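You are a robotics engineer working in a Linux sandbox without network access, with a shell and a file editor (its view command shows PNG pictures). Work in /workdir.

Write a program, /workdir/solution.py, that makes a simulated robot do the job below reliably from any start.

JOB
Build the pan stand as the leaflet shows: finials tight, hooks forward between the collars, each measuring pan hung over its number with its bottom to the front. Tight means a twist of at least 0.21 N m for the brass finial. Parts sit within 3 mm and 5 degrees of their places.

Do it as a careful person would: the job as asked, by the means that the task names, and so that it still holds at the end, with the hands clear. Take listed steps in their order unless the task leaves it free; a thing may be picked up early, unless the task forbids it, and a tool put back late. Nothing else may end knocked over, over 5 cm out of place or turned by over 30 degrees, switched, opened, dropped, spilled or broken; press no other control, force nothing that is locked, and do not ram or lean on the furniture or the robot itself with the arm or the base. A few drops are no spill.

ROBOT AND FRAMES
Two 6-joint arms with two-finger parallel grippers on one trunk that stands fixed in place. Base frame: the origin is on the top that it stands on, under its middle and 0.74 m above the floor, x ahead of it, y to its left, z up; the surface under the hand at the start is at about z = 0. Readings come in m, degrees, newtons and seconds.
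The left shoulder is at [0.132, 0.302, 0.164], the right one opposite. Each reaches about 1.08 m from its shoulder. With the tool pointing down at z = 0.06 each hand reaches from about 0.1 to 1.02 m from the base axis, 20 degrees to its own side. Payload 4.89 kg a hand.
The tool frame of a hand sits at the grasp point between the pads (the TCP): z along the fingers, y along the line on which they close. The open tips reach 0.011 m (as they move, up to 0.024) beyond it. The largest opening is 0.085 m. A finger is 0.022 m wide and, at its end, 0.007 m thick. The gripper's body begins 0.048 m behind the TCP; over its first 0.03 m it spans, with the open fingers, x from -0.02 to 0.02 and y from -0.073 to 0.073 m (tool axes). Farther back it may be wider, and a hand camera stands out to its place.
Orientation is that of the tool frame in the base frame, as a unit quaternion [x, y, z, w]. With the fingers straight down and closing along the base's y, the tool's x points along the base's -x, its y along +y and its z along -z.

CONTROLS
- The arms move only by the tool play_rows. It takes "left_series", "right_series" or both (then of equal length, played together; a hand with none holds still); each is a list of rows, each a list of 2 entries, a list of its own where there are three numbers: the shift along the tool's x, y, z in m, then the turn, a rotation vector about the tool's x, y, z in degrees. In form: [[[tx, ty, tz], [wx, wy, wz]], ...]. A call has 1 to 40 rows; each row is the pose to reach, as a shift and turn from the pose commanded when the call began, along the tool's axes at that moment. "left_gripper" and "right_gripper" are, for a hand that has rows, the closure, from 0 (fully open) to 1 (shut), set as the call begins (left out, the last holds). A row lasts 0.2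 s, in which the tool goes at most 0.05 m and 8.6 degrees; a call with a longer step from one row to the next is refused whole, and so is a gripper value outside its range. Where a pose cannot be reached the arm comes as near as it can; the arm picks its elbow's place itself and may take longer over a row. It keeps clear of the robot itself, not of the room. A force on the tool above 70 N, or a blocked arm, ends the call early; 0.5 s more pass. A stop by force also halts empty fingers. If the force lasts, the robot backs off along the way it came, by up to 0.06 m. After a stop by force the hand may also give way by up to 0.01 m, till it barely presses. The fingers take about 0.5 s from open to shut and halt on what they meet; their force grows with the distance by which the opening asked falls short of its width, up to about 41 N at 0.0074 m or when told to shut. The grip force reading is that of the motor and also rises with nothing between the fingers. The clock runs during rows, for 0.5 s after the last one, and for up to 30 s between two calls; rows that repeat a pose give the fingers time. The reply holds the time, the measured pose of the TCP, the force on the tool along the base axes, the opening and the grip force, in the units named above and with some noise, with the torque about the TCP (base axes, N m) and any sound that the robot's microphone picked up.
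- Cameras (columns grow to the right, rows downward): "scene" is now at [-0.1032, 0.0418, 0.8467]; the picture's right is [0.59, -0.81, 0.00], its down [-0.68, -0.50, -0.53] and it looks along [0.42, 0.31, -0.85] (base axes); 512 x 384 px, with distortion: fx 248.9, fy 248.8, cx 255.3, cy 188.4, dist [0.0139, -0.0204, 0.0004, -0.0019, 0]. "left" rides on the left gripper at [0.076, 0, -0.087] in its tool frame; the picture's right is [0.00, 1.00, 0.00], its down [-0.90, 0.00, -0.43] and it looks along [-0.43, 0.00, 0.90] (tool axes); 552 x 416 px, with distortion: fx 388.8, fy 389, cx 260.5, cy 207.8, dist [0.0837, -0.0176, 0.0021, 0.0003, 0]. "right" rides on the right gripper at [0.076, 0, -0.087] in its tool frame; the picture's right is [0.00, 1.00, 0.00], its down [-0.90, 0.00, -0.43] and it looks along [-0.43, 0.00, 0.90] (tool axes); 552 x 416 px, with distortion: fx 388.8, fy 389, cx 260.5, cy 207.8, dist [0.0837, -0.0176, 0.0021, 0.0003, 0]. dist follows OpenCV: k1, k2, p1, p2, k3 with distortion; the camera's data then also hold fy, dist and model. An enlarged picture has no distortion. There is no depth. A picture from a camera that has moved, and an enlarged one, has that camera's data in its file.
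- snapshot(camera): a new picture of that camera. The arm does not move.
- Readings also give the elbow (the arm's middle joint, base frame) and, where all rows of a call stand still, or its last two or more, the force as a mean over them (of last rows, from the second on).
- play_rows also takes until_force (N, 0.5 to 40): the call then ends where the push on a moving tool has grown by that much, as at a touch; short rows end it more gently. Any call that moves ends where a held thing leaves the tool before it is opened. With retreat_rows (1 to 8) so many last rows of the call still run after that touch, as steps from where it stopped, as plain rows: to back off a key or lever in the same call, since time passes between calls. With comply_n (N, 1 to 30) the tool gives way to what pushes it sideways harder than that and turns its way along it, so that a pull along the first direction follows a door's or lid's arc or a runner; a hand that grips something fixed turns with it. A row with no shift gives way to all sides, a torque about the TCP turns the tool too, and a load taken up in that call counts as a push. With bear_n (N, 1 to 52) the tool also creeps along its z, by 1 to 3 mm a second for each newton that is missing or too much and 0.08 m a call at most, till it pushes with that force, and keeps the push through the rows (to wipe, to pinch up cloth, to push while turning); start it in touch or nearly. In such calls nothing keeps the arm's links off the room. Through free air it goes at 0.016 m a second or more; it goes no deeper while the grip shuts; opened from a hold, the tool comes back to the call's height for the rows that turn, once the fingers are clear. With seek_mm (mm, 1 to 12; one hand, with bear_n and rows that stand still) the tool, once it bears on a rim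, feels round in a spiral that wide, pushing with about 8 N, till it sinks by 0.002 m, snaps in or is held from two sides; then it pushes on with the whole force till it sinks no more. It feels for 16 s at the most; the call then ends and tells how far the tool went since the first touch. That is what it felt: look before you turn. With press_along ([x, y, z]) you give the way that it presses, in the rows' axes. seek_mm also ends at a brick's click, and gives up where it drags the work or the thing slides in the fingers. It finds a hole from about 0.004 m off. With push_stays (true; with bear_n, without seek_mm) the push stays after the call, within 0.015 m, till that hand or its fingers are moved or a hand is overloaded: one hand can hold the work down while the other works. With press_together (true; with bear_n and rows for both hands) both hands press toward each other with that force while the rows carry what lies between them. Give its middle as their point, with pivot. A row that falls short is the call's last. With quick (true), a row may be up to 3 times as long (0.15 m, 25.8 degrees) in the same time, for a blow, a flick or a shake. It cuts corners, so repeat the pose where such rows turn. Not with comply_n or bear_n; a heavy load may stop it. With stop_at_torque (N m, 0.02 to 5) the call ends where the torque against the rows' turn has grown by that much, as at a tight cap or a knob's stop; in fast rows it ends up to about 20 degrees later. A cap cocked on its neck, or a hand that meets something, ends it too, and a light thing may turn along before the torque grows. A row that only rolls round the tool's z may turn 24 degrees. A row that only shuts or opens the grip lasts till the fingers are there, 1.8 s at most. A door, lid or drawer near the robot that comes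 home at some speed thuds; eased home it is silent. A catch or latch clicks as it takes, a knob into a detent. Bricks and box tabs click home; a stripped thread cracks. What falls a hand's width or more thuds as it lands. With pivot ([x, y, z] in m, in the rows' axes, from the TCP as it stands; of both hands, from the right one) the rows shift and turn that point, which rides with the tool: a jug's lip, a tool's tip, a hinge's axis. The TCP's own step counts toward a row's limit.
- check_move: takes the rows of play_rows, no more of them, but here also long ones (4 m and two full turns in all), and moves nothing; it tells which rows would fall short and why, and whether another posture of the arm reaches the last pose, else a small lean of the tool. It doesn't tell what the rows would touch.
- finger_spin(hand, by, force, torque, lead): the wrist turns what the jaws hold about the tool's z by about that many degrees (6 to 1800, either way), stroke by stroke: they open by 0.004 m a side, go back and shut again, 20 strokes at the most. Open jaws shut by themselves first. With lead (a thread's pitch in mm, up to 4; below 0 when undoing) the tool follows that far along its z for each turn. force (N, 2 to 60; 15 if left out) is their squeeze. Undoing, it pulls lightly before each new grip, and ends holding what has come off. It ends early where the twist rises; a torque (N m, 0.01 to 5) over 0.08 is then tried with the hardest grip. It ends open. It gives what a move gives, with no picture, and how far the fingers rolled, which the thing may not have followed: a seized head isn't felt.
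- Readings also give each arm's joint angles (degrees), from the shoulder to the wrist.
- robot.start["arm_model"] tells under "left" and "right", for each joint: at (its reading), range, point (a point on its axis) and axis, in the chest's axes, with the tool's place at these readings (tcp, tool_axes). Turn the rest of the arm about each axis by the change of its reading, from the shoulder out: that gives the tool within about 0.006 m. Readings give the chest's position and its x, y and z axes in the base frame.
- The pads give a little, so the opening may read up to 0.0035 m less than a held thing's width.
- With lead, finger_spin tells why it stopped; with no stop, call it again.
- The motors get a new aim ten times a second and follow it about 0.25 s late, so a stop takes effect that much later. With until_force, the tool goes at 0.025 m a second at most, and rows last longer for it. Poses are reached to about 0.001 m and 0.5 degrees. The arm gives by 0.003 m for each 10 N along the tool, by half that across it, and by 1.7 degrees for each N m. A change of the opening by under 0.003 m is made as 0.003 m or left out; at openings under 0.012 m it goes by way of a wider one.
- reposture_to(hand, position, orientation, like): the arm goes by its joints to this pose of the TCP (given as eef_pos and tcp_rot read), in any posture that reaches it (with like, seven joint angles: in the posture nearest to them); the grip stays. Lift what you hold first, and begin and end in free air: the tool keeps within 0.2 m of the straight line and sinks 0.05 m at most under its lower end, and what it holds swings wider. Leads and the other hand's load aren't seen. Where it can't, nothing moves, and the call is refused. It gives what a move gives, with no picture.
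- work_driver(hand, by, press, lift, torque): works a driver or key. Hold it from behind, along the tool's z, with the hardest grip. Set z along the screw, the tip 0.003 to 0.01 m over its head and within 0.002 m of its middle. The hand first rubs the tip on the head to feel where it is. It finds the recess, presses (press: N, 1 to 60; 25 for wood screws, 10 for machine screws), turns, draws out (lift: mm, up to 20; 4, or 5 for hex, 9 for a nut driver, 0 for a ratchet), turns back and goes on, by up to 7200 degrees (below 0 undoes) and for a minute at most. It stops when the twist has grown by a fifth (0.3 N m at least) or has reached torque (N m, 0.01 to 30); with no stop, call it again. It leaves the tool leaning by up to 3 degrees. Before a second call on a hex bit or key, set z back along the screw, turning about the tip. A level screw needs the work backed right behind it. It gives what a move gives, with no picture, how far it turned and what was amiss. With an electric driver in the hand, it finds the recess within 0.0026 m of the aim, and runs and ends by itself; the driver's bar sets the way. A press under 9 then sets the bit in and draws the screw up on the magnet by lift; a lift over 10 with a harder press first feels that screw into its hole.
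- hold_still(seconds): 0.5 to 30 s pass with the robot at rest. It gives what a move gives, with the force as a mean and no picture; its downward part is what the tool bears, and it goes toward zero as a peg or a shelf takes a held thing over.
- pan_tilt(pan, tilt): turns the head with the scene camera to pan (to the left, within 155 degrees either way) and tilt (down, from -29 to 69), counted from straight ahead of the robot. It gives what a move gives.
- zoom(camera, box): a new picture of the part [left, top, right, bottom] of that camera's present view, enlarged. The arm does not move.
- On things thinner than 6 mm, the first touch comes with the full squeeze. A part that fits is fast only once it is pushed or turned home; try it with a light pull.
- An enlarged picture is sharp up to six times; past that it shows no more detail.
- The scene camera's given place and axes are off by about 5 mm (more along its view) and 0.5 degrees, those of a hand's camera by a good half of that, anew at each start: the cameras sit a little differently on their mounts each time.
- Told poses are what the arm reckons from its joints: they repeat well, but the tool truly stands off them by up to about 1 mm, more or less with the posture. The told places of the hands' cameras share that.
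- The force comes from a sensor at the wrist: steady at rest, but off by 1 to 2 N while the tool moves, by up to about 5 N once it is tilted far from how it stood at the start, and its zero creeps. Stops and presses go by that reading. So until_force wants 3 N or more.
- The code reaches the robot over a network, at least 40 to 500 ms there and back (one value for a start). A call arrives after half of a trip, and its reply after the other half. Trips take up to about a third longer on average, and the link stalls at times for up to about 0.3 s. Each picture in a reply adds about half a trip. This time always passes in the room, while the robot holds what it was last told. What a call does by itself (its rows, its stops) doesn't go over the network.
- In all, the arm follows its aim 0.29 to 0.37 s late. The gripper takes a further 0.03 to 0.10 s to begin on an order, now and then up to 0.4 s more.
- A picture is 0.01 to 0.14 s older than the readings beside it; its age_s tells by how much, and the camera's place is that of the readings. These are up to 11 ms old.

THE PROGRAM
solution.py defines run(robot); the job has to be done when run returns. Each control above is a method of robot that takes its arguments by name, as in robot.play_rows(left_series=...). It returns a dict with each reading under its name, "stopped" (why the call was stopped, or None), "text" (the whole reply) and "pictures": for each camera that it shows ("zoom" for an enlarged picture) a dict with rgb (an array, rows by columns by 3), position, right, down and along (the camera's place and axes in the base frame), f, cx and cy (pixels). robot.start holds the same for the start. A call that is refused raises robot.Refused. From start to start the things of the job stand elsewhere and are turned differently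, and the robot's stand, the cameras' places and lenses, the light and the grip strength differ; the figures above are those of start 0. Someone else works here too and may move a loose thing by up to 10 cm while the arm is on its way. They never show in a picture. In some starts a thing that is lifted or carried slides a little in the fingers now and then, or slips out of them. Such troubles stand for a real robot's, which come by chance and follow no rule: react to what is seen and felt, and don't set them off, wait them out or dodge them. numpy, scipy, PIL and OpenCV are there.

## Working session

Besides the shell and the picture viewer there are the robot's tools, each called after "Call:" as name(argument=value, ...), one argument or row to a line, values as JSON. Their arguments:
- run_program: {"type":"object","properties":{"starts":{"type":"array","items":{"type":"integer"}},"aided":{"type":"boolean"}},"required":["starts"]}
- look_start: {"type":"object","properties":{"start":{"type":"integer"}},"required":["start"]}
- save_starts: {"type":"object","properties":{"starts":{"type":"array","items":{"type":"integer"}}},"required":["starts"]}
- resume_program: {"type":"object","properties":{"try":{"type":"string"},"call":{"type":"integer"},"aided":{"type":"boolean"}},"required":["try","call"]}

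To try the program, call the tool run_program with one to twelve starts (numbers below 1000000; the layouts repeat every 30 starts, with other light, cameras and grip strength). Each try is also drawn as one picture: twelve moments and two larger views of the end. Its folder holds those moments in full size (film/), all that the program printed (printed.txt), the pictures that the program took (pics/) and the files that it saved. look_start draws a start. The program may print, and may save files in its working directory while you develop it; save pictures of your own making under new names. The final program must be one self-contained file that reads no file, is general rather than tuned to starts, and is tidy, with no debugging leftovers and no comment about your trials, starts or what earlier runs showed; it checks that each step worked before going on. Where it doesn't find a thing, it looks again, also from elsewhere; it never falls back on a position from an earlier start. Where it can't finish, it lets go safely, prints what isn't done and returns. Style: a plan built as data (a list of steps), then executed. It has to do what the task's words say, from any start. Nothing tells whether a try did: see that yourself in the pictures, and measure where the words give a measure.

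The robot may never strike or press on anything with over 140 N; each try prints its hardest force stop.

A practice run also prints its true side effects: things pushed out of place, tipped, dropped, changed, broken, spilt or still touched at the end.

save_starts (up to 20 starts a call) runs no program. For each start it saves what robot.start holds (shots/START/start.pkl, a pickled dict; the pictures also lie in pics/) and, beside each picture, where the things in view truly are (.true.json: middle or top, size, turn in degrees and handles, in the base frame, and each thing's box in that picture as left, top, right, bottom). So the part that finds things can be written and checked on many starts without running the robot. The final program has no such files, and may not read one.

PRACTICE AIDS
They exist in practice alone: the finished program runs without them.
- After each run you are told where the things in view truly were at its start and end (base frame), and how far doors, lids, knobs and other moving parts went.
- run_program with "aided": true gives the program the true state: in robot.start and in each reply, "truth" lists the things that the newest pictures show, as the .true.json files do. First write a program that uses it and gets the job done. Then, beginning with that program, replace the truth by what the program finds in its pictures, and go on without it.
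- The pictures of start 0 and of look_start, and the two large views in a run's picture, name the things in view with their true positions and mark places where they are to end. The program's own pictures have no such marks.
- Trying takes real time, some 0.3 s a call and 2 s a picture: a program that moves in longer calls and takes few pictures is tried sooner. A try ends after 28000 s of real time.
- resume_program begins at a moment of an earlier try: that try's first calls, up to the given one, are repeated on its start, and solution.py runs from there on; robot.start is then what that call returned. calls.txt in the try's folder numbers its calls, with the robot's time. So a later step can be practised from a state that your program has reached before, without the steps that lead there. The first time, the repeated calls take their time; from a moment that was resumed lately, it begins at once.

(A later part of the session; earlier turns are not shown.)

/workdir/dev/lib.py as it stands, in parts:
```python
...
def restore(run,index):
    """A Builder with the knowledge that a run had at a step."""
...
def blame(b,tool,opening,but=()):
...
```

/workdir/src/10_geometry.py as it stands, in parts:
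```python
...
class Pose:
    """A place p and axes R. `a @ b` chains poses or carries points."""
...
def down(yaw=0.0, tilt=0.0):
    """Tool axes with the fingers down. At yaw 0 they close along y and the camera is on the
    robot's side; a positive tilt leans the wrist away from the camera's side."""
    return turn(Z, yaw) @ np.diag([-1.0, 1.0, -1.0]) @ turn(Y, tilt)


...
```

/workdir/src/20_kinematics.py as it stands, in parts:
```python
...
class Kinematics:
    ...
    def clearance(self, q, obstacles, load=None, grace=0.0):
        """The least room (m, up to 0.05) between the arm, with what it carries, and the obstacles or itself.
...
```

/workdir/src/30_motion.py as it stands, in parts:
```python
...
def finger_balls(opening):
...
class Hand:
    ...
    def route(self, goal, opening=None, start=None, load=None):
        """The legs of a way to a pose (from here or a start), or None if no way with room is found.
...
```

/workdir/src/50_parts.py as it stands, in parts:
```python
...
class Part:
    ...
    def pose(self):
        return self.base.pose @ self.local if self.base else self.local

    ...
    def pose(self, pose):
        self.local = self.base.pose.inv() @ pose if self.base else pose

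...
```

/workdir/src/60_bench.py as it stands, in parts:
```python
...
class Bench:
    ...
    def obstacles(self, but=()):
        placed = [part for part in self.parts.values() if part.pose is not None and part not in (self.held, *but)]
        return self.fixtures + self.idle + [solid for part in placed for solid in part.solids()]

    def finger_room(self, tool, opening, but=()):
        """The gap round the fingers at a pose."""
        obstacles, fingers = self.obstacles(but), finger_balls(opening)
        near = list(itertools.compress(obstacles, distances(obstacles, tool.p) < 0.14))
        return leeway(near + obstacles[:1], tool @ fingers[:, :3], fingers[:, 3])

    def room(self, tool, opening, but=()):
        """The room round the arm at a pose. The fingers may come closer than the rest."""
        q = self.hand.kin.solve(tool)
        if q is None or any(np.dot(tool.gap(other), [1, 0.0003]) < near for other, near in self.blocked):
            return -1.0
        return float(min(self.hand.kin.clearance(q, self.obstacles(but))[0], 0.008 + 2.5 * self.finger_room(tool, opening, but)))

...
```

Call:
run_program(
  starts=[185,186,187,188,189,190,191,192,194,197,203,208],
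)

```text
start 185: the program ran to its end; ended at 1653 s after 673 calls; force stops 0; side effects: none; picture: runs/045_start185/film.png
truly, at the start (base frame, m): limestone foot middle [0.286, 0.417, 0.024], turned 94.0 degrees; square brass post middle [0.297, 0.022, 0.123], turned 95.0 degrees; square brass post middle [0.289, 0.122, 0.123], turned 95.0 degrees; collared brass rail middle [0.418, 0.451, 0.009], turned 90.0 degrees; saddle hook middle [0.413, 0.01, 0.049], turned 95.0 degrees; saddle hook middle [0.409, 0.058, 0.049], turned 95.0 degrees; saddle hook middle [0.405, 0.106, 0.049], turned 95.0 degrees; saddle hook middle [0.401, 0.154, 0.049], turned 95.0 degrees; tiny measuring pan middle [0.298, 0.7, 0.024], turned -90.0 degrees; small measuring pan middle [0.456, 0.8, 0.026], turned -90.0 degrees; medium measuring pan middle [0.298, 0.8, 0.028], turned -90.0 degrees; large measuring pan middle [0.456, 0.7, 0.029], turned -90.0 degrees; brass finial middle [0.492, 0.039, 0.027], turned 95.0 degrees; brass finial middle [0.483, 0.138, 0.027], turned 95.0 degrees; hook board middle [0.393, 0.081, 0.037], turned 95.0 degrees; pan board middle [0.375, 0.75, 0.006], turned 90.0 degrees
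truly, at the end (base frame, m): limestone foot middle [0.348, 0.418, 0.024], turned 94.0 degrees; square brass post middle [0.336, 0.577, 0.132], turned 93.0 degrees; square brass post middle [0.361, 0.258, 0.132], turned 93.0 degrees; collared brass rail middle [0.349, 0.418, 0.228], turned -86.0 degrees; saddle hook middle [0.353, 0.527, 0.211], turned 94.0 degrees; saddle hook middle [0.359, 0.453, 0.211], turned 94.0 degrees; saddle hook middle [0.365, 0.384, 0.211], turned 94.0 degrees; saddle hook middle [0.37, 0.312, 0.211], turned 94.0 degrees; tiny measuring pan middle [0.379, 0.312, 0.143], turned -86.0 degrees; small measuring pan middle [0.373, 0.384, 0.139], turned -88.0 degrees; medium measuring pan middle [0.367, 0.453, 0.136], turned -85.0 degrees; large measuring pan middle [0.362, 0.528, 0.133], turned -85.0 degrees; brass finial middle [0.361, 0.258, 0.25], turned 68.0 degrees; rail board middle [0.47, 0.42, 0.009], turned 90.0 degrees; pan board middle [0.375, 0.75, 0.006], turned 90.0 degrees
solution.py:1533: UserWarning: Gimbal lock detected. Setting third angle to zero since it is not possible to uniquely determine all angles.
  return lambda: action(part, *plan)
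80 ml pan | The pan stand is built.
END clock 1653 real 1229 calls 673 pics 225

start 186: the program ran to its end; ended at 1610 s after 660 calls; force stops 0; side effects: none; picture: runs/045_start186/film.png
truly, at the start (base frame, m): limestone foot middle [0.298, 0.464, 0.024], turned 92.0 degrees; square brass post middle [0.298, 0.065, 0.123], turned 95.0 degrees; square brass post middle [0.29, 0.164, 0.123], turned 95.0 degrees; collared brass rail middle [0.452, 0.494, 0.024], turned -102.0 degrees; saddle hook middle [0.414, 0.052, 0.049], turned 95.0 degrees; saddle hook middle [0.41, 0.1, 0.049], turned 95.0 degrees; saddle hook middle [0.406, 0.147, 0.049], turned 95.0 degrees; saddle hook middle [0.402, 0.195, 0.049], turned 95.0 degrees; tiny measuring pan middle [0.298, 0.75, 0.024], turned -90.0 degrees; small measuring pan middle [0.456, 0.85, 0.026], turned -90.0 degrees; medium measuring pan middle [0.298, 0.85, 0.028], turned -90.0 degrees; large measuring pan middle [0.456, 0.75, 0.029], turned -90.0 degrees; brass finial middle [0.492, 0.08, 0.027], turned 95.0 degrees; brass finial middle [0.484, 0.18, 0.027], turned 95.0 degrees; pan board middle [0.375, 0.8, 0.006], turned 90.0 degrees; hook board middle [0.394, 0.122, 0.037], turned 95.0 degrees
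truly, at the end (base frame, m): limestone foot middle [0.347, 0.463, 0.024], turned 92.0 degrees; square brass post middle [0.341, 0.623, 0.132], turned 91.0 degrees; square brass post middle [0.353, 0.303, 0.132], turned 91.0 degrees; collared brass rail middle [0.347, 0.463, 0.228], turned -88.0 degrees; saddle hook middle [0.357, 0.571, 0.211], turned 92.0 degrees; saddle hook middle [0.359, 0.499, 0.211], turned 92.0 degrees; saddle hook middle [0.362, 0.427, 0.211], turned 92.0 degrees; saddle hook middle [0.364, 0.356, 0.211], turned 92.0 degrees; tiny measuring pan middle [0.373, 0.356, 0.143], turned -87.0 degrees; small measuring pan middle [0.37, 0.427, 0.139], turned -89.0 degrees; medium measuring pan middle [0.368, 0.499, 0.136], turned -88.0 degrees; large measuring pan middle [0.364, 0.572, 0.132], turned -87.0 degrees; brass finial middle [0.353, 0.303, 0.25], turned 68.0 degrees; rail board middle [0.47, 0.475, 0.009], turned 90.0 degrees; pan board middle [0.375, 0.8, 0.006], turned 90.0 degrees
80 ml pan | The pan stand is built.
END clock 1610 real 1275 calls 660 pics 222

start 187: the program ran to its end; ended at 1289 s after 494 calls; force stops 0; side effects: none; picture: runs/045_start187/film.png
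truly, at the start (base frame, m): limestone foot middle [0.215, 0.462, 0.024], turned 92.0 degrees; square brass post middle [0.263, 0.066, 0.123], turned 88.0 degrees; square brass post middle [0.267, 0.166, 0.123], turned 88.0 degrees; collared brass rail middle [0.425, 0.469, 0.025], turned 84.0 degrees; saddle hook middle [0.377, 0.04, 0.049], turned 88.0 degrees; saddle hook middle [0.378, 0.088, 0.049], turned 88.0 degrees; saddle hook middle [0.38, 0.136, 0.049], turned 88.0 degrees; saddle hook middle [0.382, 0.184, 0.049], turned 88.0 degrees; tiny measuring pan middle [0.255, 0.742, 0.024], turned -87.0 degrees; small measuring pan middle [0.407, 0.851, 0.026], turned -87.0 degrees; medium measuring pan middle [0.25, 0.842, 0.028], turned -87.0 degrees; large measuring pan middle [0.413, 0.751, 0.029], turned -87.0 degrees; brass finial middle [0.458, 0.059, 0.027], turned 88.0 degrees; brass finial middle [0.462, 0.159, 0.027], turned 88.0 degrees; hook board middle [0.365, 0.112, 0.037], turned 88.0 degrees; pan board middle [0.329, 0.797, 0.006], turned 93.0 degrees
truly, at the end (base frame, m): limestone foot middle [0.302, 0.445, 0.024], turned 89.0 degrees; square brass post middle [0.304, 0.605, 0.132], turned 88.0 degrees; square brass post middle [0.3, 0.285, 0.132], turned 88.0 degrees; collared brass rail middle [0.303, 0.445, 0.228], turned 89.0 degrees; saddle hook middle [0.318, 0.552, 0.211], turned 89.0 degrees; saddle hook middle [0.317, 0.481, 0.211], turned 89.0 degrees; saddle hook middle [0.316, 0.409, 0.211], turned 89.0 degrees; saddle hook middle [0.315, 0.337, 0.211], turned 89.0 degrees; tiny measuring pan middle [0.323, 0.337, 0.143], turned -91.0 degrees; small measuring pan middle [0.324, 0.409, 0.139], turned -92.0 degrees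; medium measuring pan middle [0.325, 0.48, 0.136], turned -91.0 degrees; large measuring pan middle [0.326, 0.552, 0.133], turned -91.0 degrees; brass finial middle [0.3, 0.285, 0.25], turned 68.0 degrees; rail board middle [0.425, 0.469, 0.009], turned 84.0 degrees
80 ml pan | The pan stand is built.
END clock 1289 real 996 calls 494 pics 183

start 188: the program ran to its end; ended at 1183 s after 510 calls; force stops 0; side effects: none; picture: runs/045_start188/film.png
truly, at the start (base frame, m): limestone foot middle [0.279, 0.408, 0.024], turned 88.0 degrees; square brass post middle [0.288, 0.012, 0.123], turned 88.0 degrees; square brass post middle [0.291, 0.112, 0.123], turned 88.0 degrees; collared brass rail middle [0.445, 0.446, 0.027], turned 104.0 degrees; saddle hook middle [0.401, -0.014, 0.049], turned 88.0 degrees; saddle hook middle [0.403, 0.034, 0.049], turned 88.0 degrees; saddle hook middle [0.404, 0.082, 0.049], turned 88.0 degrees; saddle hook middle [0.406, 0.13, 0.049], turned 88.0 degrees; tiny measuring pan middle [0.298, 0.7, 0.024], turned -90.0 degrees; small measuring pan middle [0.456, 0.8, 0.026], turned -90.0 degrees; medium measuring pan middle [0.298, 0.8, 0.028], turned -90.0 degrees; large measuring pan middle [0.456, 0.7, 0.029], turned -90.0 degrees; brass finial middle [0.483, 0.006, 0.027], turned 88.0 degrees; brass finial middle [0.486, 0.106, 0.027], turned 88.0 degrees; pan board middle [0.375, 0.75, 0.006], turned 90.0 degrees; hook board middle [0.389, 0.059, 0.037], turned 88.0 degrees
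truly, at the end (base frame, m): limestone foot middle [0.335, 0.399, 0.024], turned 90.0 degrees; square brass post middle [0.335, 0.559, 0.132], turned 88.0 degrees; square brass post middle [0.335, 0.238, 0.132], turned 88.0 degrees; collared brass rail middle [0.335, 0.399, 0.228], turned 90.0 degrees; saddle hook middle [0.348, 0.507, 0.211], turned 90.0 degrees; saddle hook middle [0.348, 0.435, 0.211], turned 90.0 degrees; saddle hook middle [0.348, 0.363, 0.211], turned 90.0 degrees; saddle hook middle [0.348, 0.291, 0.211], turned 90.0 degrees; tiny measuring pan middle [0.357, 0.29, 0.143], turned -89.0 degrees; small measuring pan middle [0.357, 0.363, 0.139], turned -89.0 degrees; medium measuring pan middle [0.357, 0.435, 0.136], turned -90.0 degrees; large measuring pan middle [0.357, 0.507, 0.133], turned -90.0 degrees; brass finial middle [0.335, 0.238, 0.25], turned 61.0 degrees; rail board middle [0.444, 0.419, 0.009], turned 89.0 degrees; pan board middle [0.375, 0.75, 0.006], turned 90.0 degrees
80 ml pan | The pan stand is built.
END clock 1183 real 963 calls 510 pics 184

start 189: the program ran to its end; ended at 1479 s after 610 calls; force stops 0; side effects: none; picture: runs/045_start189/film.png
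truly, at the start (base frame, m): limestone foot middle [0.299, 0.471, 0.024], turned 93.0 degrees; square brass post middle [0.309, 0.077, 0.123], turned 84.0 degrees; square brass post middle [0.32, 0.176, 0.123], turned 84.0 degrees; collared brass rail middle [0.481, 0.451, 0.027], turned 80.0 degrees; saddle hook middle [0.421, 0.043, 0.049], turned 84.0 degrees; saddle hook middle [0.426, 0.091, 0.049], turned 84.0 degrees; saddle hook middle [0.431, 0.139, 0.049], turned 84.0 degrees; saddle hook middle [0.436, 0.186, 0.049], turned 84.0 degrees; tiny measuring pan middle [0.303, 0.755, 0.024], turned -90.0 degrees; small measuring pan middle [0.461, 0.856, 0.026], turned -90.0 degrees; medium measuring pan middle [0.303, 0.855, 0.028], turned -90.0 degrees; large measuring pan middle [0.461, 0.756, 0.029], turned -90.0 degrees; brass finial middle [0.517, 0.039, 0.027], turned 74.0 degrees; brass finial middle [0.528, 0.166, 0.027], turned 112.0 degrees; hook board middle [0.414, 0.116, 0.037], turned 84.0 degrees; rail board middle [0.499, 0.476, 0.009], turned 83.0 degrees
truly, at the end (base frame, m): limestone foot middle [0.35, 0.471, 0.024], turned 94.0 degrees; square brass post middle [0.341, 0.631, 0.132], turned 92.0 degrees; square brass post middle [0.361, 0.311, 0.132], turned 92.0 degrees; collared brass rail middle [0.351, 0.471, 0.228], turned 94.0 degrees; saddle hook middle [0.358, 0.579, 0.211], turned 94.0 degrees; saddle hook middle [0.362, 0.506, 0.211], turned 94.0 degrees; saddle hook middle [0.367, 0.437, 0.211], turned 94.0 degrees; saddle hook middle [0.371, 0.363, 0.211], turned 94.0 degrees; tiny measuring pan middle [0.379, 0.363, 0.143], turned -86.0 degrees; small measuring pan middle [0.375, 0.437, 0.139], turned -86.0 degrees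; medium measuring pan middle [0.372, 0.506, 0.136], turned -84.0 degrees; large measuring pan middle [0.366, 0.58, 0.133], turned -85.0 degrees; brass finial middle [0.361, 0.311, 0.25], turned 51.0 degrees; rail board middle [0.499, 0.476, 0.009], turned 83.0 degrees; pan board middle [0.38, 0.805, 0.006], turned 90.0 degrees
80 ml pan | The pan stand is built.
END clock 1479 real 1203 calls 610 pics 211

start 190: the program ran to its end; ended at 1301 s after 524 calls; force stops 0; side effects: none; picture: runs/045_start190/film.png
truly, at the start (base frame, m): limestone foot middle [0.293, 0.409, 0.024], turned 86.0 degrees; square brass post middle [0.285, 0.035, 0.123], turned 90.0 degrees; square brass post middle [0.285, 0.135, 0.123], turned 90.0 degrees; collared brass rail middle [0.435, 0.485, 0.022], turned -83.0 degrees; saddle hook middle [0.399, 0.013, 0.049], turned 90.0 degrees; saddle hook middle [0.399, 0.061, 0.049], turned 90.0 degrees; saddle hook middle [0.399, 0.109, 0.049], turned 90.0 degrees; saddle hook middle [0.399, 0.157, 0.049], turned 90.0 degrees; tiny measuring pan middle [0.298, 0.7, 0.024], turned -90.0 degrees; small measuring pan middle [0.456, 0.8, 0.026], turned -90.0 degrees; medium measuring pan middle [0.298, 0.8, 0.028], turned -90.0 degrees; large measuring pan middle [0.456, 0.7, 0.029], turned -90.0 degrees; brass finial middle [0.48, 0.035, 0.027], turned 90.0 degrees; brass finial middle [0.48, 0.135, 0.027], turned 90.0 degrees; pan board middle [0.375, 0.75, 0.006], turned 90.0 degrees; hook board middle [0.385, 0.085, 0.037], turned 90.0 degrees
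truly, at the end (base frame, m): limestone foot middle [0.35, 0.406, 0.024], turned 90.0 degrees; square brass post middle [0.349, 0.566, 0.132], turned 89.0 degrees; square brass post middle [0.351, 0.246, 0.132], turned 89.0 degrees; collared brass rail middle [0.35, 0.405, 0.228], turned -90.0 degrees; saddle hook middle [0.363, 0.512, 0.211], turned 90.0 degrees; saddle hook middle [0.364, 0.44, 0.211], turned 90.0 degrees; saddle hook middle [0.364, 0.371, 0.211], turned 90.0 degrees; saddle hook middle [0.364, 0.298, 0.211], turned 90.0 degrees; tiny measuring pan middle [0.372, 0.298, 0.143], turned -90.0 degrees; small measuring pan middle [0.372, 0.371, 0.139], turned -90.0 degrees; medium measuring pan middle [0.373, 0.44, 0.136], turned -90.0 degrees; large measuring pan middle [0.37, 0.512, 0.133], turned -90.0 degrees; brass finial middle [0.351, 0.246, 0.25], turned 62.0 degrees; rail board middle [0.47, 0.42, 0.009], turned 90.0 degrees; pan board middle [0.375, 0.75, 0.006], turned 90.0 degrees
80 ml pan | The pan stand is built.
END clock 1301 real 991 calls 524 pics 184

start 191: the program ran to its end; ended at 51 s after 13 calls; force stops 0; side effects: none; picture: runs/045_start191/film.png
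truly, at the start (base frame, m): limestone foot middle [0.259, 0.57, 0.024], turned 91.0 degrees; square brass post middle [0.228, 0.18, 0.123], turned 85.0 degrees; square brass post middle [0.237, 0.28, 0.123], turned 85.0 degrees; collared brass rail middle [0.454, 0.574, 0.02], turned 66.0 degrees; saddle hook middle [0.341, 0.149, 0.049], turned 85.0 degrees; saddle hook middle [0.345, 0.196, 0.049], turned 85.0 degrees; saddle hook middle [0.349, 0.244, 0.049], turned 85.0 degrees; saddle hook middle [0.353, 0.292, 0.049], turned 85.0 degrees; tiny measuring pan middle [0.25, 0.863, 0.024], turned -93.0 degrees; small measuring pan middle [0.413, 0.954, 0.026], turned -93.0 degrees; large measuring pan middle [0.408, 0.854, 0.029], turned -93.0 degrees; brass finial middle [0.423, 0.164, 0.027], turned 85.0 degrees; brass finial middle [0.431, 0.263, 0.027], turned 85.0 degrees; hook board middle [0.332, 0.222, 0.037], turned 85.0 degrees; rail board middle [0.42, 0.57, 0.009], turned 90.0 degrees
truly, at the end (base frame, m): limestone foot middle [0.259, 0.57, 0.024], turned 91.0 degrees; square brass post middle [0.228, 0.18, 0.123], turned 85.0 degrees; square brass post middle [0.237, 0.28, 0.123], turned 85.0 degrees; collared brass rail middle [0.454, 0.574, 0.02], turned 66.0 degrees; saddle hook middle [0.341, 0.149, 0.049], turned 85.0 degrees; saddle hook middle [0.345, 0.196, 0.049], turned 85.0 degrees; saddle hook middle [0.349, 0.244, 0.049], turned 85.0 degrees; saddle hook middle [0.353, 0.292, 0.049], turned 85.0 degrees; tiny measuring pan middle [0.25, 0.863, 0.024], turned -93.0 degrees; small measuring pan middle [0.413, 0.954, 0.026], turned -93.0 degrees; medium measuring pan middle [0.255, 0.962, 0.028], turned -93.0 degrees; large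 measuring pan middle [0.408, 0.854, 0.029], turned -93.0 degrees; brass finial middle [0.423, 0.164, 0.027], turned 85.0 degrees; brass finial middle [0.431, 0.263, 0.027], turned 85.0 degrees; rail board middle [0.42, 0.57, 0.009], turned 90.0 degrees
calibrating the camera | Not done: calibrating the camera, choosing a site, clearing the site, foot, looking round, post 1, foot, looking round, post 2, looking round, rail, looking round, finial 1, finial 2, looking round, h
END clock 51 real 109 calls 13 pics 4

start 192: the program ran to its end; ended at 1930 s after 734 calls; force stops 0; side effects: none; picture: runs/045_start192/film.png
truly, at the start (base frame, m): limestone foot middle [0.288, 0.514, 0.024], turned 91.0 degrees; square brass post middle [0.293, 0.133, 0.123], turned 88.0 degrees; square brass post middle [0.297, 0.233, 0.123], turned 88.0 degrees; collared brass rail middle [0.456, 0.572, 0.025], turned 71.0 degrees; saddle hook middle [0.407, 0.106, 0.049], turned 88.0 degrees; saddle hook middle [0.411, 0.202, 0.049], turned 88.0 degrees; saddle hook middle [0.413, 0.25, 0.049], turned 88.0 degrees; tiny measuring pan middle [0.298, 0.792, 0.024], turned -89.0 degrees; small measuring pan middle [0.455, 0.894, 0.026], turned -89.0 degrees; large measuring pan middle [0.456, 0.794, 0.029], turned -89.0 degrees; brass finial middle [0.488, 0.125, 0.027], turned 88.0 degrees; brass finial middle [0.492, 0.225, 0.027], turned 88.0 degrees; rail board middle [0.471, 0.517, 0.009], turned 85.0 degrees; hook board middle [0.395, 0.179, 0.037], turned 88.0 degrees; pan board middle [0.374, 0.843, 0.006], turned 91.0 degrees
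truly, at the end (base frame, m): limestone foot middle [0.345, 0.533, 0.024], turned 92.0 degrees; square brass post middle [0.339, 0.693, 0.132], turned 90.0 degrees; square brass post middle [0.351, 0.373, 0.132], turned 91.0 degrees; collared brass rail middle [0.344, 0.533, 0.228], turned 92.0 degrees; saddle hook middle [0.354, 0.641, 0.212], turned 92.0 degrees; saddle hook middle [0.356, 0.569, 0.211], turned 92.0 degrees; saddle hook middle [0.361, 0.426, 0.211], turned 92.0 degrees; tiny measuring pan middle [0.37, 0.427, 0.143], turned -88.0 degrees; medium measuring pan middle [0.364, 0.569, 0.136], turned -88.0 degrees; brass finial middle [0.351, 0.373, 0.25], turned 62.0 degrees; rail board middle [0.471, 0.517, 0.009], turned 85.0 degrees; pan board middle [0.374, 0.843, 0.006], turned 91.0 degrees
80 ml pan | Not done: 80 ml pan
END clock 1930 real 1601 calls 734 pics 253

start 194: the program ran to its end; ended at 1399 s after 598 calls; force stops 0; side effects: none; picture: runs/045_start194/film.png
truly, at the start (base frame, m): limestone foot middle [0.273, 0.463, 0.024], turned 85.0 degrees; square brass post middle [0.297, 0.071, 0.123], turned 93.0 degrees; square brass post middle [0.291, 0.171, 0.123], turned 93.0 degrees; collared brass rail middle [0.47, 0.433, 0.025], turned 60.0 degrees; saddle hook middle [0.412, 0.055, 0.049], turned 93.0 degrees; saddle hook middle [0.409, 0.103, 0.049], turned 93.0 degrees; saddle hook middle [0.407, 0.151, 0.049], turned 93.0 degrees; saddle hook middle [0.404, 0.199, 0.049], turned 93.0 degrees; tiny measuring pan middle [0.305, 0.752, 0.024], turned -86.0 degrees; small measuring pan middle [0.454, 0.864, 0.026], turned -86.0 degrees; medium measuring pan middle [0.297, 0.852, 0.028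], turned -86.0 degrees; large measuring pan middle [0.462, 0.764, 0.029], turned -86.0 degrees; brass finial middle [0.491, 0.081, 0.027], turned 93.0 degrees; brass finial middle [0.486, 0.181, 0.027], turned 93.0 degrees; pan board middle [0.377, 0.808, 0.006], turned 94.0 degrees; hook board middle [0.394, 0.126, 0.037], turned 93.0 degrees
truly, at the end (base frame, m): limestone foot middle [0.36, 0.468, 0.024], turned 86.0 degrees; square brass post middle [0.372, 0.628, 0.132], turned 84.0 degrees; square brass post middle [0.348, 0.308, 0.132], turned 84.0 degrees; collared brass rail middle [0.36, 0.468, 0.228], turned 86.0 degrees; saddle hook middle [0.381, 0.574, 0.211], turned 86.0 degrees; saddle hook middle [0.376, 0.502, 0.211], turned 86.0 degrees; saddle hook middle [0.37, 0.431, 0.211], turned 86.0 degrees; saddle hook middle [0.365, 0.359, 0.211], turned 86.0 degrees; tiny measuring pan middle [0.372, 0.358, 0.143], turned -94.0 degrees; small measuring pan middle [0.378, 0.43, 0.139], turned -95.0 degrees; medium measuring pan middle [0.384, 0.501, 0.136], turned -94.0 degrees; large measuring pan middle [0.389, 0.574, 0.133], turned -94.0 degrees; brass finial middle [0.348, 0.308, 0.25], turned 65.0 degrees; rail board middle [0.474, 0.472, 0.009], turned 83.0 degrees; pan board middle [0.377, 0.808, 0.006], turned 94.0 degrees
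80 ml pan | The pan stand is built.
END clock 1399 real 1121 calls 598 pics 216

start 197: the program ran to its end; ended at 1343 s after 513 calls; force stops 0; side effects: none; picture: runs/045_start197/film.png
truly, at the start (base frame, m): limestone foot middle [0.287, 0.462, 0.024], turned 94.0 degrees; square brass post middle [0.294, 0.076, 0.123], turned 93.0 degrees; square brass post middle [0.288, 0.176, 0.123], turned 93.0 degrees; collared brass rail middle [0.532, 0.468, 0.009], turned 88.0 degrees; saddle hook middle [0.409, 0.061, 0.049], turned 93.0 degrees; saddle hook middle [0.407, 0.108, 0.049], turned 93.0 degrees; saddle hook middle [0.404, 0.156, 0.049], turned 93.0 degrees; saddle hook middle [0.401, 0.204, 0.049], turned 93.0 degrees; tiny measuring pan middle [0.299, 0.761, 0.024], turned -89.0 degrees; small measuring pan middle [0.455, 0.865, 0.026], turned -89.0 degrees; medium measuring pan middle [0.297, 0.861, 0.028], turned -89.0 degrees; large measuring pan middle [0.457, 0.765, 0.029], turned -89.0 degrees; brass finial middle [0.477, 0.072, 0.027], turned -11.0 degrees; brass finial middle [0.483, 0.187, 0.027], turned 93.0 degrees; hook board middle [0.391, 0.132, 0.037], turned 93.0 degrees; pan board middle [0.375, 0.813, 0.006], turned 91.0 degrees
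truly, at the end (base frame, m): limestone foot middle [0.344, 0.468, 0.024], turned 98.0 degrees; square brass post middle [0.323, 0.627, 0.132], turned 96.0 degrees; square brass post middle [0.365, 0.31, 0.132], turned 96.0 degrees; collared brass rail middle [0.345, 0.468, 0.228], turned 98.0 degrees; saddle hook middle [0.344, 0.576, 0.211], turned 98.0 degrees; saddle hook middle [0.354, 0.504, 0.211], turned 98.0 degrees; saddle hook middle [0.372, 0.363, 0.211], turned 98.0 degrees; tiny measuring pan middle [0.381, 0.364, 0.143], turned -83.0 degrees; small measuring pan middle [0.371, 0.433, 0.139], turned -82.0 degrees; medium measuring pan middle [0.363, 0.505, 0.136], turned -83.0 degrees; large measuring pan middle [0.351, 0.577, 0.133], turned -83.0 degrees; brass finial middle [0.365, 0.31, 0.25], turned -40.0 degrees; rail board middle [0.47, 0.463, 0.009], turned 90.0 degrees; pan board middle [0.375, 0.813, 0.006], turned 91.0 degrees
80 ml pan | The pan stand is built.
END clock 1343 real 1059 calls 513 pics 172

start 203: the program ran to its end; ended at 1308 s after 544 calls; force stops 0; side effects: none; picture: runs/045_start203/film.png
truly, at the start (base frame, m): limestone foot middle [0.279, 0.406, 0.024], turned 88.0 degrees; square brass post middle [0.287, 0.022, 0.123], turned 84.0 degrees; square brass post middle [0.298, 0.121, 0.123], turned 84.0 degrees; collared brass rail middle [0.533, 0.454, 0.009], turned -91.0 degrees; saddle hook middle [0.399, -0.012, 0.049], turned 84.0 degrees; saddle hook middle [0.404, 0.035, 0.049], turned 84.0 degrees; saddle hook middle [0.409, 0.083, 0.049], turned 84.0 degrees; saddle hook middle [0.414, 0.131, 0.049], turned 84.0 degrees; tiny measuring pan middle [0.305, 0.709,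 0.024], turned -86.0 degrees; small measuring pan middle [0.457, 0.82, 0.026], turned -86.0 degrees; medium measuring pan middle [0.299, 0.809, 0.028], turned -86.0 degrees; large measuring pan middle [0.463, 0.72, 0.029], turned -86.0 degrees; brass finial middle [0.46, -0.005, 0.027], turned -133.0 degrees; brass finial middle [0.492, 0.1, 0.027], turned 84.0 degrees; pan board middle [0.379, 0.764, 0.006], turned 94.0 degrees; rail board middle [0.479, 0.417, 0.009], turned 90.0 degrees
truly, at the end (base frame, m): limestone foot middle [0.342, 0.406, 0.024], turned 94.0 degrees; square brass post middle [0.331, 0.565, 0.132], turned 92.0 degrees; square brass post middle [0.353, 0.246, 0.132], turned 93.0 degrees; collared brass rail middle [0.342, 0.406, 0.228], turned -86.0 degrees; saddle hook middle [0.348, 0.513, 0.211], turned 94.0 degrees; saddle hook middle [0.353, 0.442, 0.211], turned 94.0 degrees; saddle hook middle [0.358, 0.37, 0.211], turned 94.0 degrees; saddle hook middle [0.363, 0.298, 0.211], turned 94.0 degrees; tiny measuring pan middle [0.371, 0.298, 0.143], turned -86.0 degrees; small measuring pan middle [0.366, 0.371, 0.139], turned -86.0 degrees; medium measuring pan middle [0.362, 0.443, 0.136], turned -86.0 degrees; large measuring pan middle [0.357, 0.514, 0.133], turned -86.0 degrees; brass finial middle [0.353, 0.246, 0.25], turned -151.0 degrees; rail board middle [0.479, 0.418, 0.009], turned 90.0 degrees; pan board middle [0.379, 0.764, 0.006], turned 94.0 degrees
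solution.py:1533: UserWarning: Gimbal lock detected. Setting third angle to zero since it is not possible to uniquely determine all angles.
  return lambda: action(part, *plan)
80 ml pan | The pan stand is built.
END clock 1308 real 1023 calls 544 pics 189

start 208: the program ran to its end; ended at 1158 s after 495 calls; force stops 0; side effects: none; picture: runs/045_start208/film.png
truly, at the start (base frame, m): limestone foot middle [0.306, 0.424, 0.024], turned 74.0 degrees; square brass post middle [0.297, 0.014, 0.123], turned 95.0 degrees; square brass post middle [0.289, 0.114, 0.123], turned 95.0 degrees; collared brass rail middle [0.531, 0.471, 0.009], turned 93.0 degrees; saddle hook middle [0.413, 0.002, 0.049], turned 95.0 degrees; saddle hook middle [0.409, 0.05, 0.049], turned 95.0 degrees; saddle hook middle [0.405, 0.097, 0.049], turned 95.0 degrees; saddle hook middle [0.401, 0.145, 0.049], turned 95.0 degrees; tiny measuring pan middle [0.298, 0.712, 0.024], turned -91.0 degrees; small measuring pan middle [0.458, 0.808, 0.026], turned -91.0 degrees; large measuring pan middle [0.456, 0.708, 0.029], turned -91.0 degrees; brass finial middle [0.491, 0.03, 0.027], turned 95.0 degrees; brass finial middle [0.483, 0.13, 0.027], turned 95.0 degrees; rail board middle [0.47, 0.42, 0.009], turned 90.0 degrees; hook board middle [0.393, 0.072, 0.037], turned 95.0 degrees; pan board middle [0.376, 0.76, 0.006], turned 89.0 degrees
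truly, at the end (base frame, m): limestone foot middle [0.355, 0.395, 0.024], turned 87.0 degrees; square brass post middle [0.362, 0.555, 0.132], turned 86.0 degrees; square brass post middle [0.348, 0.235, 0.132], turned 86.0 degrees; collared brass rail middle [0.354, 0.395, 0.228], turned 87.0 degrees; saddle hook middle [0.373, 0.502, 0.211], turned 87.0 degrees; saddle hook middle [0.369, 0.429, 0.211], turned 87.0 degrees; saddle hook middle [0.366, 0.359, 0.211], turned 87.0 degrees; saddle hook middle [0.363, 0.286, 0.211], turned 87.0 degrees; tiny measuring pan middle [0.372, 0.285, 0.143], turned -92.0 degrees; small measuring pan middle [0.374, 0.358, 0.139], turned -92.0 degrees; medium measuring pan middle [0.378, 0.429, 0.136], turned -93.0 degrees; large measuring pan middle [0.38, 0.501, 0.133], turned -92.0 degrees; brass finial middle [0.348, 0.235, 0.25], turned 70.0 degrees; rail board middle [0.47, 0.42, 0.009], turned 90.0 degrees
80 ml pan | The pan stand is built.
END clock 1158 real 972 calls 495 pics 177
```

```bash
cd /workdir/dev; cut -c1-170 ../runs/045_start191/notes.txt | head -40; ./rec.sh 045 10 | cut -c1-170 | awk '!seen[$0]++' | grep -v "^ studs" | head -120; for d in ../runs/045*; do echo -n "$(grep -c peck $d/notes.txt) "; done
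```

```text
== 0 clearing the way #0 t=0
== 1 finding the wall #1 t=6
== 2 finding the parts #4 t=12
   spot hook board [0, 1] [0.57 0.23 0.23] [328.1 224.6  -1.7] mm [-4.94  0.15  0.15] deg
   spot finial 1 [0, 1] [0.77 0.3  0.1 ] [417.9 166.5  12. ] mm [0. 0. 0.] deg
   spot finial 2 [0, 1] [0.59 0.28 0.05] [426.6 265.6  12. ] mm [0. 0. 0.] deg
   spot foot [0, 1, 2, 3] [0.64 0.36 0.29] [255.5 572.3   0. ] mm [0.99 0.   0.  ] deg
   spot rail [0, 1, 2, 3] [0.52 0.52 0.52] [450.4 576.2  20.5] mm [-23.97   2.01  -2.29] deg
   spot rail board [0, 1, 2, 3] [0.65 0.44 0.2 ] [416.3 572.7   0.4] mm [-0.09  0.14  0.55] deg
   spot pan board [0, 1, 2, 3] [0.75 0.49 0.41] [325.  908.3   1.6] mm [-2.99  0.23  0.2 ] deg
   spot 25 ml pan [0, 1, 2, 3] [0.48 0.48 0.48] [276.2 864.8  36.1] mm [176.08   0.     0.  ] deg
   spot 40 ml pan [0, 1, 2, 3] [0.31 0.22 0.06] FAILED
   spot 60 ml pan [0, 1, 2, 3] [0.45 0.45 0.45] [280.9 966.6  44.8] mm [177.48   0.     0.  ] deg
   spot 80 ml pan [0, 1, 2, 3] [0.52 0.52 0.52] [434.7 856.2  46.5] mm [176.49   0.     0.  ] deg
== 3 calibrating the camera #12 t=26
calibrating the camera: the pictures of the foot do not agree
== 3 calibrating the camera #12 t=26
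calibrating the camera: the pictures of the foot do not agree
== 3 calibrating the camera #12 t=26
calibrating the camera: the pictures of the foot do not agree
== 3 calibrating the camera #12 t=26
calibrating the camera: the pictures of the foot do not agree
== 3 calibrating the camera #12 t=26
calibrating the camera: the pictures of the foot do not agree
== 3 calibrating the camera #12 t=26
calibrating the camera: the pictures of the foot do not agree
Not done: calibrating the camera, choosing a site, clearing the site, foot, looking round, post 1, foot, looking round, post 2, looking round, rail, looking round, finial
--- 045_start185
 move left rail [414 451 27 ][ -89 0. -179] to [469 419 25 ][ -0.01 -90 0. ]
 study rail [417 451 8] v23 0.67 up[ 0.03 -0. 1. ] [376 404 8]
 move left rail [376 469 26][ 90 -0. -178] to [469 419 25 ][ -0.01 -90 0. ]
 move left finial 2 [485 139 59][180 0. 180] to [484 48 11][0. 0. 0.]
 SLIP finial 2 at [481 138 19]
  ch |
 study finial 2 [482 139 28] v108 0.86 up[-0.01 0.01 1. ] [484 139 27]
 move left finial 2 [486 139 56][-177 0. 180] to [484 48 11][0. 0. 0.]
 SLIP finial 2 at [483 138 20]
 study finial 2 [484 139 27] v120 0.85 up[-0.01 0.01 1. ] [484 139 27]
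 move left finial 2 [486 138 56][180 0. 180] to [484 48 11][0. 0. 0.]
 SLIP finial 2 at [484 139 20]
 study finial 2 [484 139 27] v132 0.87 up[-0. 0.01 1. ] [485 139 27]
 move left finial 2 [487 139 56][-177 0. 180] to [484 48 11][0. 0. 0.]
The pan stand is built.
--- 045_start186
 move left rail [452 494 40][ 77 -0. -179] to [474 471 25 ][0.91 0. 0. ]
 move left finial 2 [486 181 37][-150 -11 180] to [486 89 11][0. 0. 0.]
 SLIP finial 2 at [485 89 46]
  ch (483 107)57.5 |
 study finial 2 [483 107 25] v104 0.89 up[ 0. -0. 1.] [484 104 27]
 SLIP hook 4 at [492 365 115]
  ch (451 378)56.8 (369 199)5.5 |
 study hook 4 [451 378 20] v130 0.56 up[ 0.71 -0.7 -0.01] [455 378 21]
 move left hook 4 [462 388 31][-122 -64 -178] to [501 67 23][ 61 -26 83 ]
 study hook 4 [455 378 21] v134 0.61 up[ 0.15 -0.98 -0.13] [437 384 14]
 move left hook 4 [429 369 27][-176 -21 170] to [404 -56 6][-90 0. -90]
 study hook 4 [437 384 14] v138 0.64 up[ 0.14 -0.98 -0.12] [437 383 13]
 move left hook 4 [432 368 29][-174 -32 170] to [404 -56 6][-90 0. -90]
 study hook 4 [380 -68 7] v142 0.64 up[-0.01 -1. -0.06] [380 -66 9]
 move left hook 4 [417 -57 23][175 -55 179 ] to [387 193 75 ][4 0. 0. ]
 move left 40 ml pan [491 851 33][ -0.11 -0. -180 ] to [467 849 40][180 0. 0.]
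--- 045_start187
 refit finial 1 [75] 0.04 FAILED [-3 0.1 0. ] mm [0. 0. 0.] deg
finial 1: the finial 1 is not where it was
  ch (425 125)70.2 |
 study finial 1 [425 125 25] v82 0.80 up[ 0.01 -0.01 1. ] [426 126 27]
--- 045_start188
 move left rail [429 509 43][104 -0. 179] to [444 419 25 ][-1.06 0. 0. ]
--- 045_start189
 refit finial 1 [75] 0.07 FAILED [ 2 -1.6 0. ] mm [0. 0. 0.] deg
  ch (478 114)68.6 |
 study finial 1 [478 114 25] v82 0.82 up[-0. 0. 1.] [478 114 27]
 SLIP hook 4 at [423 374 222]
  ch (310 384)58.5 (169 665)6.0 |
 study hook 4 [310 384 29] v117 0.47 up[-0.99 0. -0.15] [307 383 23]
 move left hook 4 [345 383 45][-177 -55 179 ] to [515 62 55][75 34 44]
 study hook 4 [500 67 34] v121 0.54 up[-0.79 0.01 -0.61] [509 78 26]
 move left hook 4 [519 86 36][-117 -54 170 ] to [478 -86 6][90 0. 90]
 study hook 4 [454 -74 7] v125 0.69 up[-0. 1. -0.03] [455 -74 8]
 move left hook 4 [490 -86 23][ 179 -55 -179] to [421 187 75 ][174 0. 0. ]
60 ml pan: the 60 ml pan is not in the fingers as it should be
80 ml pan: the 80 ml pan is not in the fingers as it should be
--- 045_start190
 move left rail [435 484 43][ 97 -0. -179] to [470 419 25 ][-0.07 0. 0. ]
--- 045_start191
calibrating the camera: the pictures of the foot do not agree
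Not done: calibrating the camera, choosing a site, clearing the site, foot, looking round, post 1, foot, looking round, post 2, looking round, rail, looking round, finial
--- 045_start192
 move left rail [454 570 40][ 70 -0. 174 ] to [471 516 25 ][-5 0. 0. ]
 move left finial 2 [494 225 37][-150 -11 180] to [483 135 11][0. 0. 0.]
 move left 80 ml pan [487 794 43][ 0.74 -0. -180 ] to [465 843 46][180 0. 0.]
 SLIP 80 ml pan at [457 725 94 ]
  ch (418 706)90.3 |
 study 80 ml pan [417 706 18] v187 0.52 up[ 0.16 -0.5 -0.85] [410 708 35]
 move left 80 ml pan [413 743 64][ 148 45 -134] to [392 24 44][-90 -40 -0.]
 refit 80 ml pan [193] 0.15 FAILED [ 5 -1. 0. ] mm [-2 0. 0. ] deg
80 ml pan: the 80 ml pan is not where it was
  ch (388 -21)104.7 (400 683)16.2 |
 study 80 ml pan [389 -21 13] v200 0.13 up[ 0.01 -0. 1. ] [390 -13 12]
 study 80 ml pan [400 683 25] v203 0.22 up[ 0.66 -0.7 -0.27] [424 662 55]
 study 80 ml pan [392 -11 17] v206 0.16 up[-0.64 0.41 -0.65] [392 10 34]
 study 80 ml pan [352 641 131] v209 0.19 up[ 0.7 -0.23 -0.68] [322 666 151]
 study 80 ml pan [388 -39 17] v212 0.15 up[ 0.01 -0.01 1. ] [364 -69 17]
80 ml pan: the 80 ml pan is not to be found
  ch (342 -114)82.3 (400 682)15.1 |
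 study 80 ml pan [ 342 -114 13] v221 0.58 up[0.01 0.02 1. ] [ 348 -124 16]
 SLIP 80 ml pan at [453 -92 85]
  ch (412 -116)76.3 |
 study 80 ml pan [ 412 -116 13] v234 0.57 up[0.01 0.01 1. ] [ 412 -126 16]
 SLIP 80 ml pan at [515 619 78]
 study 80 ml pan [ 412 -126 16] v247 0.09 up[ 0. -0.01 1. ] [ 409 -123 16]
 study 80 ml pan [359 641 133] v250 0.20 up[-0.99 -0.08 0.07] [367 655 168]
Not done: 80 ml pan
--- 045_start194
 move left rail [502 489 39][ 59 -0. 170] to [464 473 25 ][-6 0. 0. ]
 refit post 2 [99, 100] 0.14 FAILED [-0. 0. 0.] mm [ 0.62 -0.79 -1.3 ] deg
finial 2: the post 2 is not in its socket
 refit post 2 [101, 102] 0.13 FAILED [-0. -0. 0.] mm [ 0.57 -0.75 -1.28] deg
 move left finial 2 [489 180 59][180 0. 180] to [486 90 11][0. 0. 0.]
 study finial 2 [486 181 28] v106 0.12 up[-0.79 0.58 -0.19] [511 202 29]
  ch (482 102)47.9 (251 778)5.7 |
 study finial 2 [481 102 25] v115 0.84 up[0. 0.01 1. ] [485 96 27]
 SLIP hook 2 at [395 102 113]
  ch (387 113)8.3 (370 198)7.1 |
 study hook 2 [387 113 25] v155 0.57 up[-0.02 -0.02 1. ] [408 105 50]
--- 045_start197
 move left finial 2 [485 188 37][-150 -11 180] to [483 97 11][0. 0. 0.]
--- 045_start203
 refit finial 1 [0, 1, 3, 4] 0.00 FAILED [ 1.8 -4 0. ] mm [0. 0. 0.] deg
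 move left rail [534 388 26][ -90 0. -179] to [479 417 25 ][ -0.43 -90 0. ]
 study rail [533 454 8] v60 0.74 up[ 1. -0. 0.] [533 454 8]
 move left rail [534 388 26][ 89 -0. -179] to [479 417 25 ][ -0.43 -90 0. ]
 study rail [532 453 8] v66 0.73 up[1. 0. 0.] [533 454 8]
 move left rail [532 449 28][-91 11 179] to [479 417 25 ][ -0.43 -90 0. ]
--- 045_start208
60 ml pan: the ring of the 60 ml pan does not go over the wire
2 1 1 1 1 1 0 1 1 2 1 1 
```

```bash
cd /workdir/dev; cat > r7.py <<'E'
from lib import *
b=restore('045_start191',3);h=b.hand;print(h.pose,b.wall,h.opening,h.q)
print('here',h.kin.clearance(h.q,b.obstacles(),finger_balls(h.opening)))
for y in (-0.16,0.16):
    place=b.foot.pose@[0.05,0.62*y,0];place[0]=max(place[0],b.wall+0.6)
    for z,yaw in [(0.25, -10), (0.25, 110), (0.15, 140), (0.15, 30), (0.15, -80), (0.25, -130)]:
        print(y,z,yaw,[(round(b.room(t,h.opening)*1000),round(b.finger_room(t,0.08)*1000),bool(h.route(t))) for t in (Pose(place+(z+up)*Z+out*X,down(yaw)) for up in (0,0.05) for out in (0,0.05))])
try: print(blame(b,h.q))
except Exception as e: print(e)
E
python3 r7.py; grep -n "def blame" -A12 lib.py; cat ../src/20_kinematics.py
```

```text
[517.  657.9 214.4] mm [-151.24  -48.17  134.7 ] deg -0.28599999999999987 0.0852 [-24.4  31.   77.3  57.4 132.    3.9]
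here [0.019]
-0.16 0.25 -10 [(-3, 237, False), (11, 237, True), (-3, 287, False), (11, 287, True)]
-0.16 0.25 110 [(-3, 237, False), (11, 237, True), (-3, 287, False), (11, 287, True)]
-0.16 0.15 140 [(-3, 92, False), (11, 104, True), (-3, 187, False), (11, 187, True)]
-0.16 0.15 30 [(-3, 106, False), (11, 103, True), (-3, 187, False), (11, 187, True)]
-0.16 0.15 -80 [(-3, 96, False), (11, 103, True), (-3, 187, False), (11, 187, True)]
-0.16 0.25 -130 [(-1000, 237, False), (11, 237, False), (-1000, 287, False), (11, 287, False)]
0.16 0.25 -10 [(7, 237, False), (-5, 237, False), (7, 287, False), (-5, 287, False)]
0.16 0.25 110 [(7, 237, False), (-5, 237, False), (7, 287, False), (-5, 287, False)]
0.16 0.15 140 [(7, 113, False), (-5, 117, False), (7, 187, False), (-5, 187, False)]
0.16 0.15 30 [(7, 93, False), (-5, 118, False), (7, 187, False), (-5, 187, False)]
0.16 0.15 -80 [(7, 101, False), (-5, 116, False), (7, 187, False), (-5, 187, False)]
0.16 0.25 -130 [(7, 237, False), (-5, 237, False), (7, 287, False), (-5, 287, False)]
blame() missing 1 required positional argument: 'opening'
102:def blame(b,tool,opening,but=()):
103-    q=b.hand.kin.solve(tool)
104-    if q is None: return 'unreachable'
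105-    out={'self':b.hand.kin.clearance(q,[])[0]}
106-    for k,s in enumerate(b.fixtures+b.idle): out['fix%d'%k]=b.hand.kin.clearance(q,[s])[0]
107-    f=finger_balls(opening)
108-    for n,p in b.parts.items():
109-        if p.pose is not None and p not in but:
110-            out[n]=b.hand.kin.clearance(q,p.solids())[0]
111-            out['f '+n]=0.008+4*min((s.distance(tool@f[:,:3])-f[:,3]).min() for s in p.solids())
112-    return ', '.join('%s %.0f'%(k,v*1000) for k,v in sorted(out.items(),key=lambda kv:kv[1])[:2] if v<0.03)
113-Solid.distance=lambda s,p:distances([s],p)[0]
114-_cl=Kinematics.clearance

# ---------------------------------------------------------------- the arms' model

CAMERA = Pose([0.076, 0, -0.087], np.array([[0, 1, 0], [-0.9026, 0, -0.4305], [-0.4305, 0, 0.9026]]).T)
JOINTS = [0, 1, 3, 4, 5, 6]


class Kinematics:
    """Joint angles to poses and back, and the arm's bulk as a set of balls."""

    def __init__(self, start, name):
        model, chest = start['arm_model'][name], np.array(start['chest position'])
        self.mirror = np.array([1, 1 if name == 'left' else -1, 1])
        self.at = np.array(model['at'])[JOINTS]
        self.limits = np.array(model['range'])[JOINTS]
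        self.points = np.array(model['point'])[JOINTS] + chest
        self.axes = unit(np.array(model['axis'])[JOINTS])
        axes = Rotation.from_matrix(np.array(model['tool_axes']).T).as_matrix()
        self.tool = Pose(np.array(model['tcp']) + chest, axes)
        base, shoulder, elbow, wrist, knuckle, flange = self.points
        side = -self.mirror[1] * self.axes[1]
        self.offset = (knuckle - base) @ side
        upper, fore = (v - side * (v @ side) for v in (elbow - shoulder, wrist - elbow))
        self.upper, self.fore = np.linalg.norm(upper), np.linalg.norm(fore)
        self.link = abs((flange - knuckle) @ self.axes[4])
        self.hand = (self.tool.p - knuckle) @ axes[:, 2]
        centre = self.tool.p - self.hand * axes[:, 2]
        links = [(0, balls(base - 0.12 * Z, base + 0.02 * Z, 0.066)),
                 (1, balls(shoulder - 0.08 * side, shoulder + 0.018 * side, 0.064)),
                 (1, balls(shoulder, shoulder + upper, 0.05)),
                 (2, balls(elbow + 0.01 * side, elbow + 0.14 * side, 0.062)),
                 (2, balls(elbow, wrist, 0.044)),
                 (2, balls(wrist, wrist, 0.066)),
                 (3, balls(wrist - 0.028 * side, wrist + 0.128 * side, 0.047)),
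                 (4, balls(knuckle - 0.25 * (centre - knuckle), centre, 0.046)),
                 (4, balls(centre - 0.02 * axes[:, 2], centre + 0.09 * axes[:, 2], 0.045))]
        self.link_of = np.concatenate([np.full(len(b), k) for k, b in links])
        self.arm = np.vstack([b for _, b in links])
        self.palm = np.vstack([balls([0, 0, -0.14], [0, 0, -0.085], 0.04),
                               balls([0, -0.053, -0.066], [0, 0.053, -0.066], 0.022),
                               balls([0.04, 0, -0.13], [0.076, 0, -0.1], 0.014),
                               balls([0.081, -0.008, -0.098], [0.081, 0.008, -0.098], 0.026)])

    def frames(self, q):
        """For rows of joint angles, how each link is turned and shifted from the model's stance."""
        q = np.radians(np.atleast_2d(q) - self.at)
        R, t, out = np.tile(np.eye(3), (len(q), 1, 1)), np.zeros((len(q), 3)), []
        for k in range(6):
            r = Rotation.from_rotvec(q[:, k, None] * self.axes[k]).as_matrix()
            t = t + np.einsum('nij,nj->ni', R, self.points[k] - r @ self.points[k])
            R = R @ r
            out.append((R, t))
        return out

    def poses(self, q):
        return [Pose(t, R) @ self.tool for R, t in zip(*self.frames(q)[5])]

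    def solve(self, pose):
        """The joint angles for a pose with the elbow up, or None."""
        x, y, z = np.outer(self.mirror, self.mirror) * pose.R.T
        centre = self.mirror * (pose.p - self.points[0]) - self.hand * z
        far = np.hypot(*centre[:2])
        if far < self.offset + 0.03:
            return None
        heading = np.arctan2(centre[1], centre[0]) + np.arcsin(self.offset / far)
        out = np.array([np.cos(heading), np.sin(heading), 0])
        left = np.cross(Z, out)
        link = unit(np.cross(z, left))
        wrist = centre - self.link * link
        reach = np.hypot(wrist @ out, wrist[2])
        bend = (reach ** 2 - self.upper ** 2 - self.fore ** 2) / (2 * self.upper * self.fore)
        if abs(bend) > 0.97:
            return None
        elbow = np.arccos(bend)
        lift = np.arctan2(wrist @ out, wrist[2]) - np.arctan2(self.fore * np.sin(elbow), self.upper + self.fore * bend)
        q = np.degrees([-heading, lift, elbow, lift + elbow + np.arctan2(link[2], link @ out),
                        np.arccos(-z @ left), np.arctan2(-link @ y, -link @ x)])
        inside = np.all(q > self.limits[:, 0] + 4) and np.all(q < self.limits[:, 1] - 4)
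        return q if inside and 15 < q[4] < 165 else None

    def bow(self, a, b):
        """By how much the joints have to deviate half way between two stances for the tool to keep to a straight line."""
        first, middle, last = self.poses([a, (a + b) / 2, b])
        q = self.solve(Pose((first.p + last.p) / 2, middle.R))
        return np.zeros(6) if q is None or np.abs(q - (a + b) / 2).max() > 40 else q - (a + b) / 2

    def bulk(self, q, load=None):
        """For rows of joint angles, the centres of the balls of the arm and its load; their radii; their links."""
        hand = self.palm if load is None else np.vstack([self.palm, load])
        model = np.vstack([self.arm, np.c_[self.tool @ hand[:, :3], hand[:, 3]]])
        link_of = np.r_[self.link_of, np.full(len(hand), 5)]
        at = [np.einsum('nij,mj->nmi', R, model[link_of == k, :3]) + t[:, None] for k, (R, t) in enumerate(self.frames(q))]
        return np.concatenate(at, axis=1), model[:, 3], link_of

    def clearance(self, q, obstacles, load=None, grace=0.0):
        """The least room (m, up to 0.05) between the arm, with what it carries, and the obstacles or itself.
        The shoulder is given some grace."""
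        at, radius, link_of = self.bulk(q, load)
        radius = radius - grace * (link_of == 1)
        room, middle = np.full(len(at), 0.05), at.mean(0)
        sweep = np.linalg.norm(at - middle, axis=-1).max(0) + radius + 0.05
        near = (distances(obstacles, middle) < sweep) & (link_of > 0)
        for k in np.flatnonzero(near.any(1)):
            room = np.minimum(room, (distances([obstacles[k]], at[:, near[k]])[0] - radius[near[k]]).min(1))
        for a, b in ((link_of <= 1, link_of >= 3), (link_of == 2, link_of == 5)):
            apart = np.linalg.norm(at[:, a, None] - at[:, None, b], axis=-1) - radius[a, None] - radius[b]
            room = np.minimum(room, apart.min((1, 2)))
        return room
```

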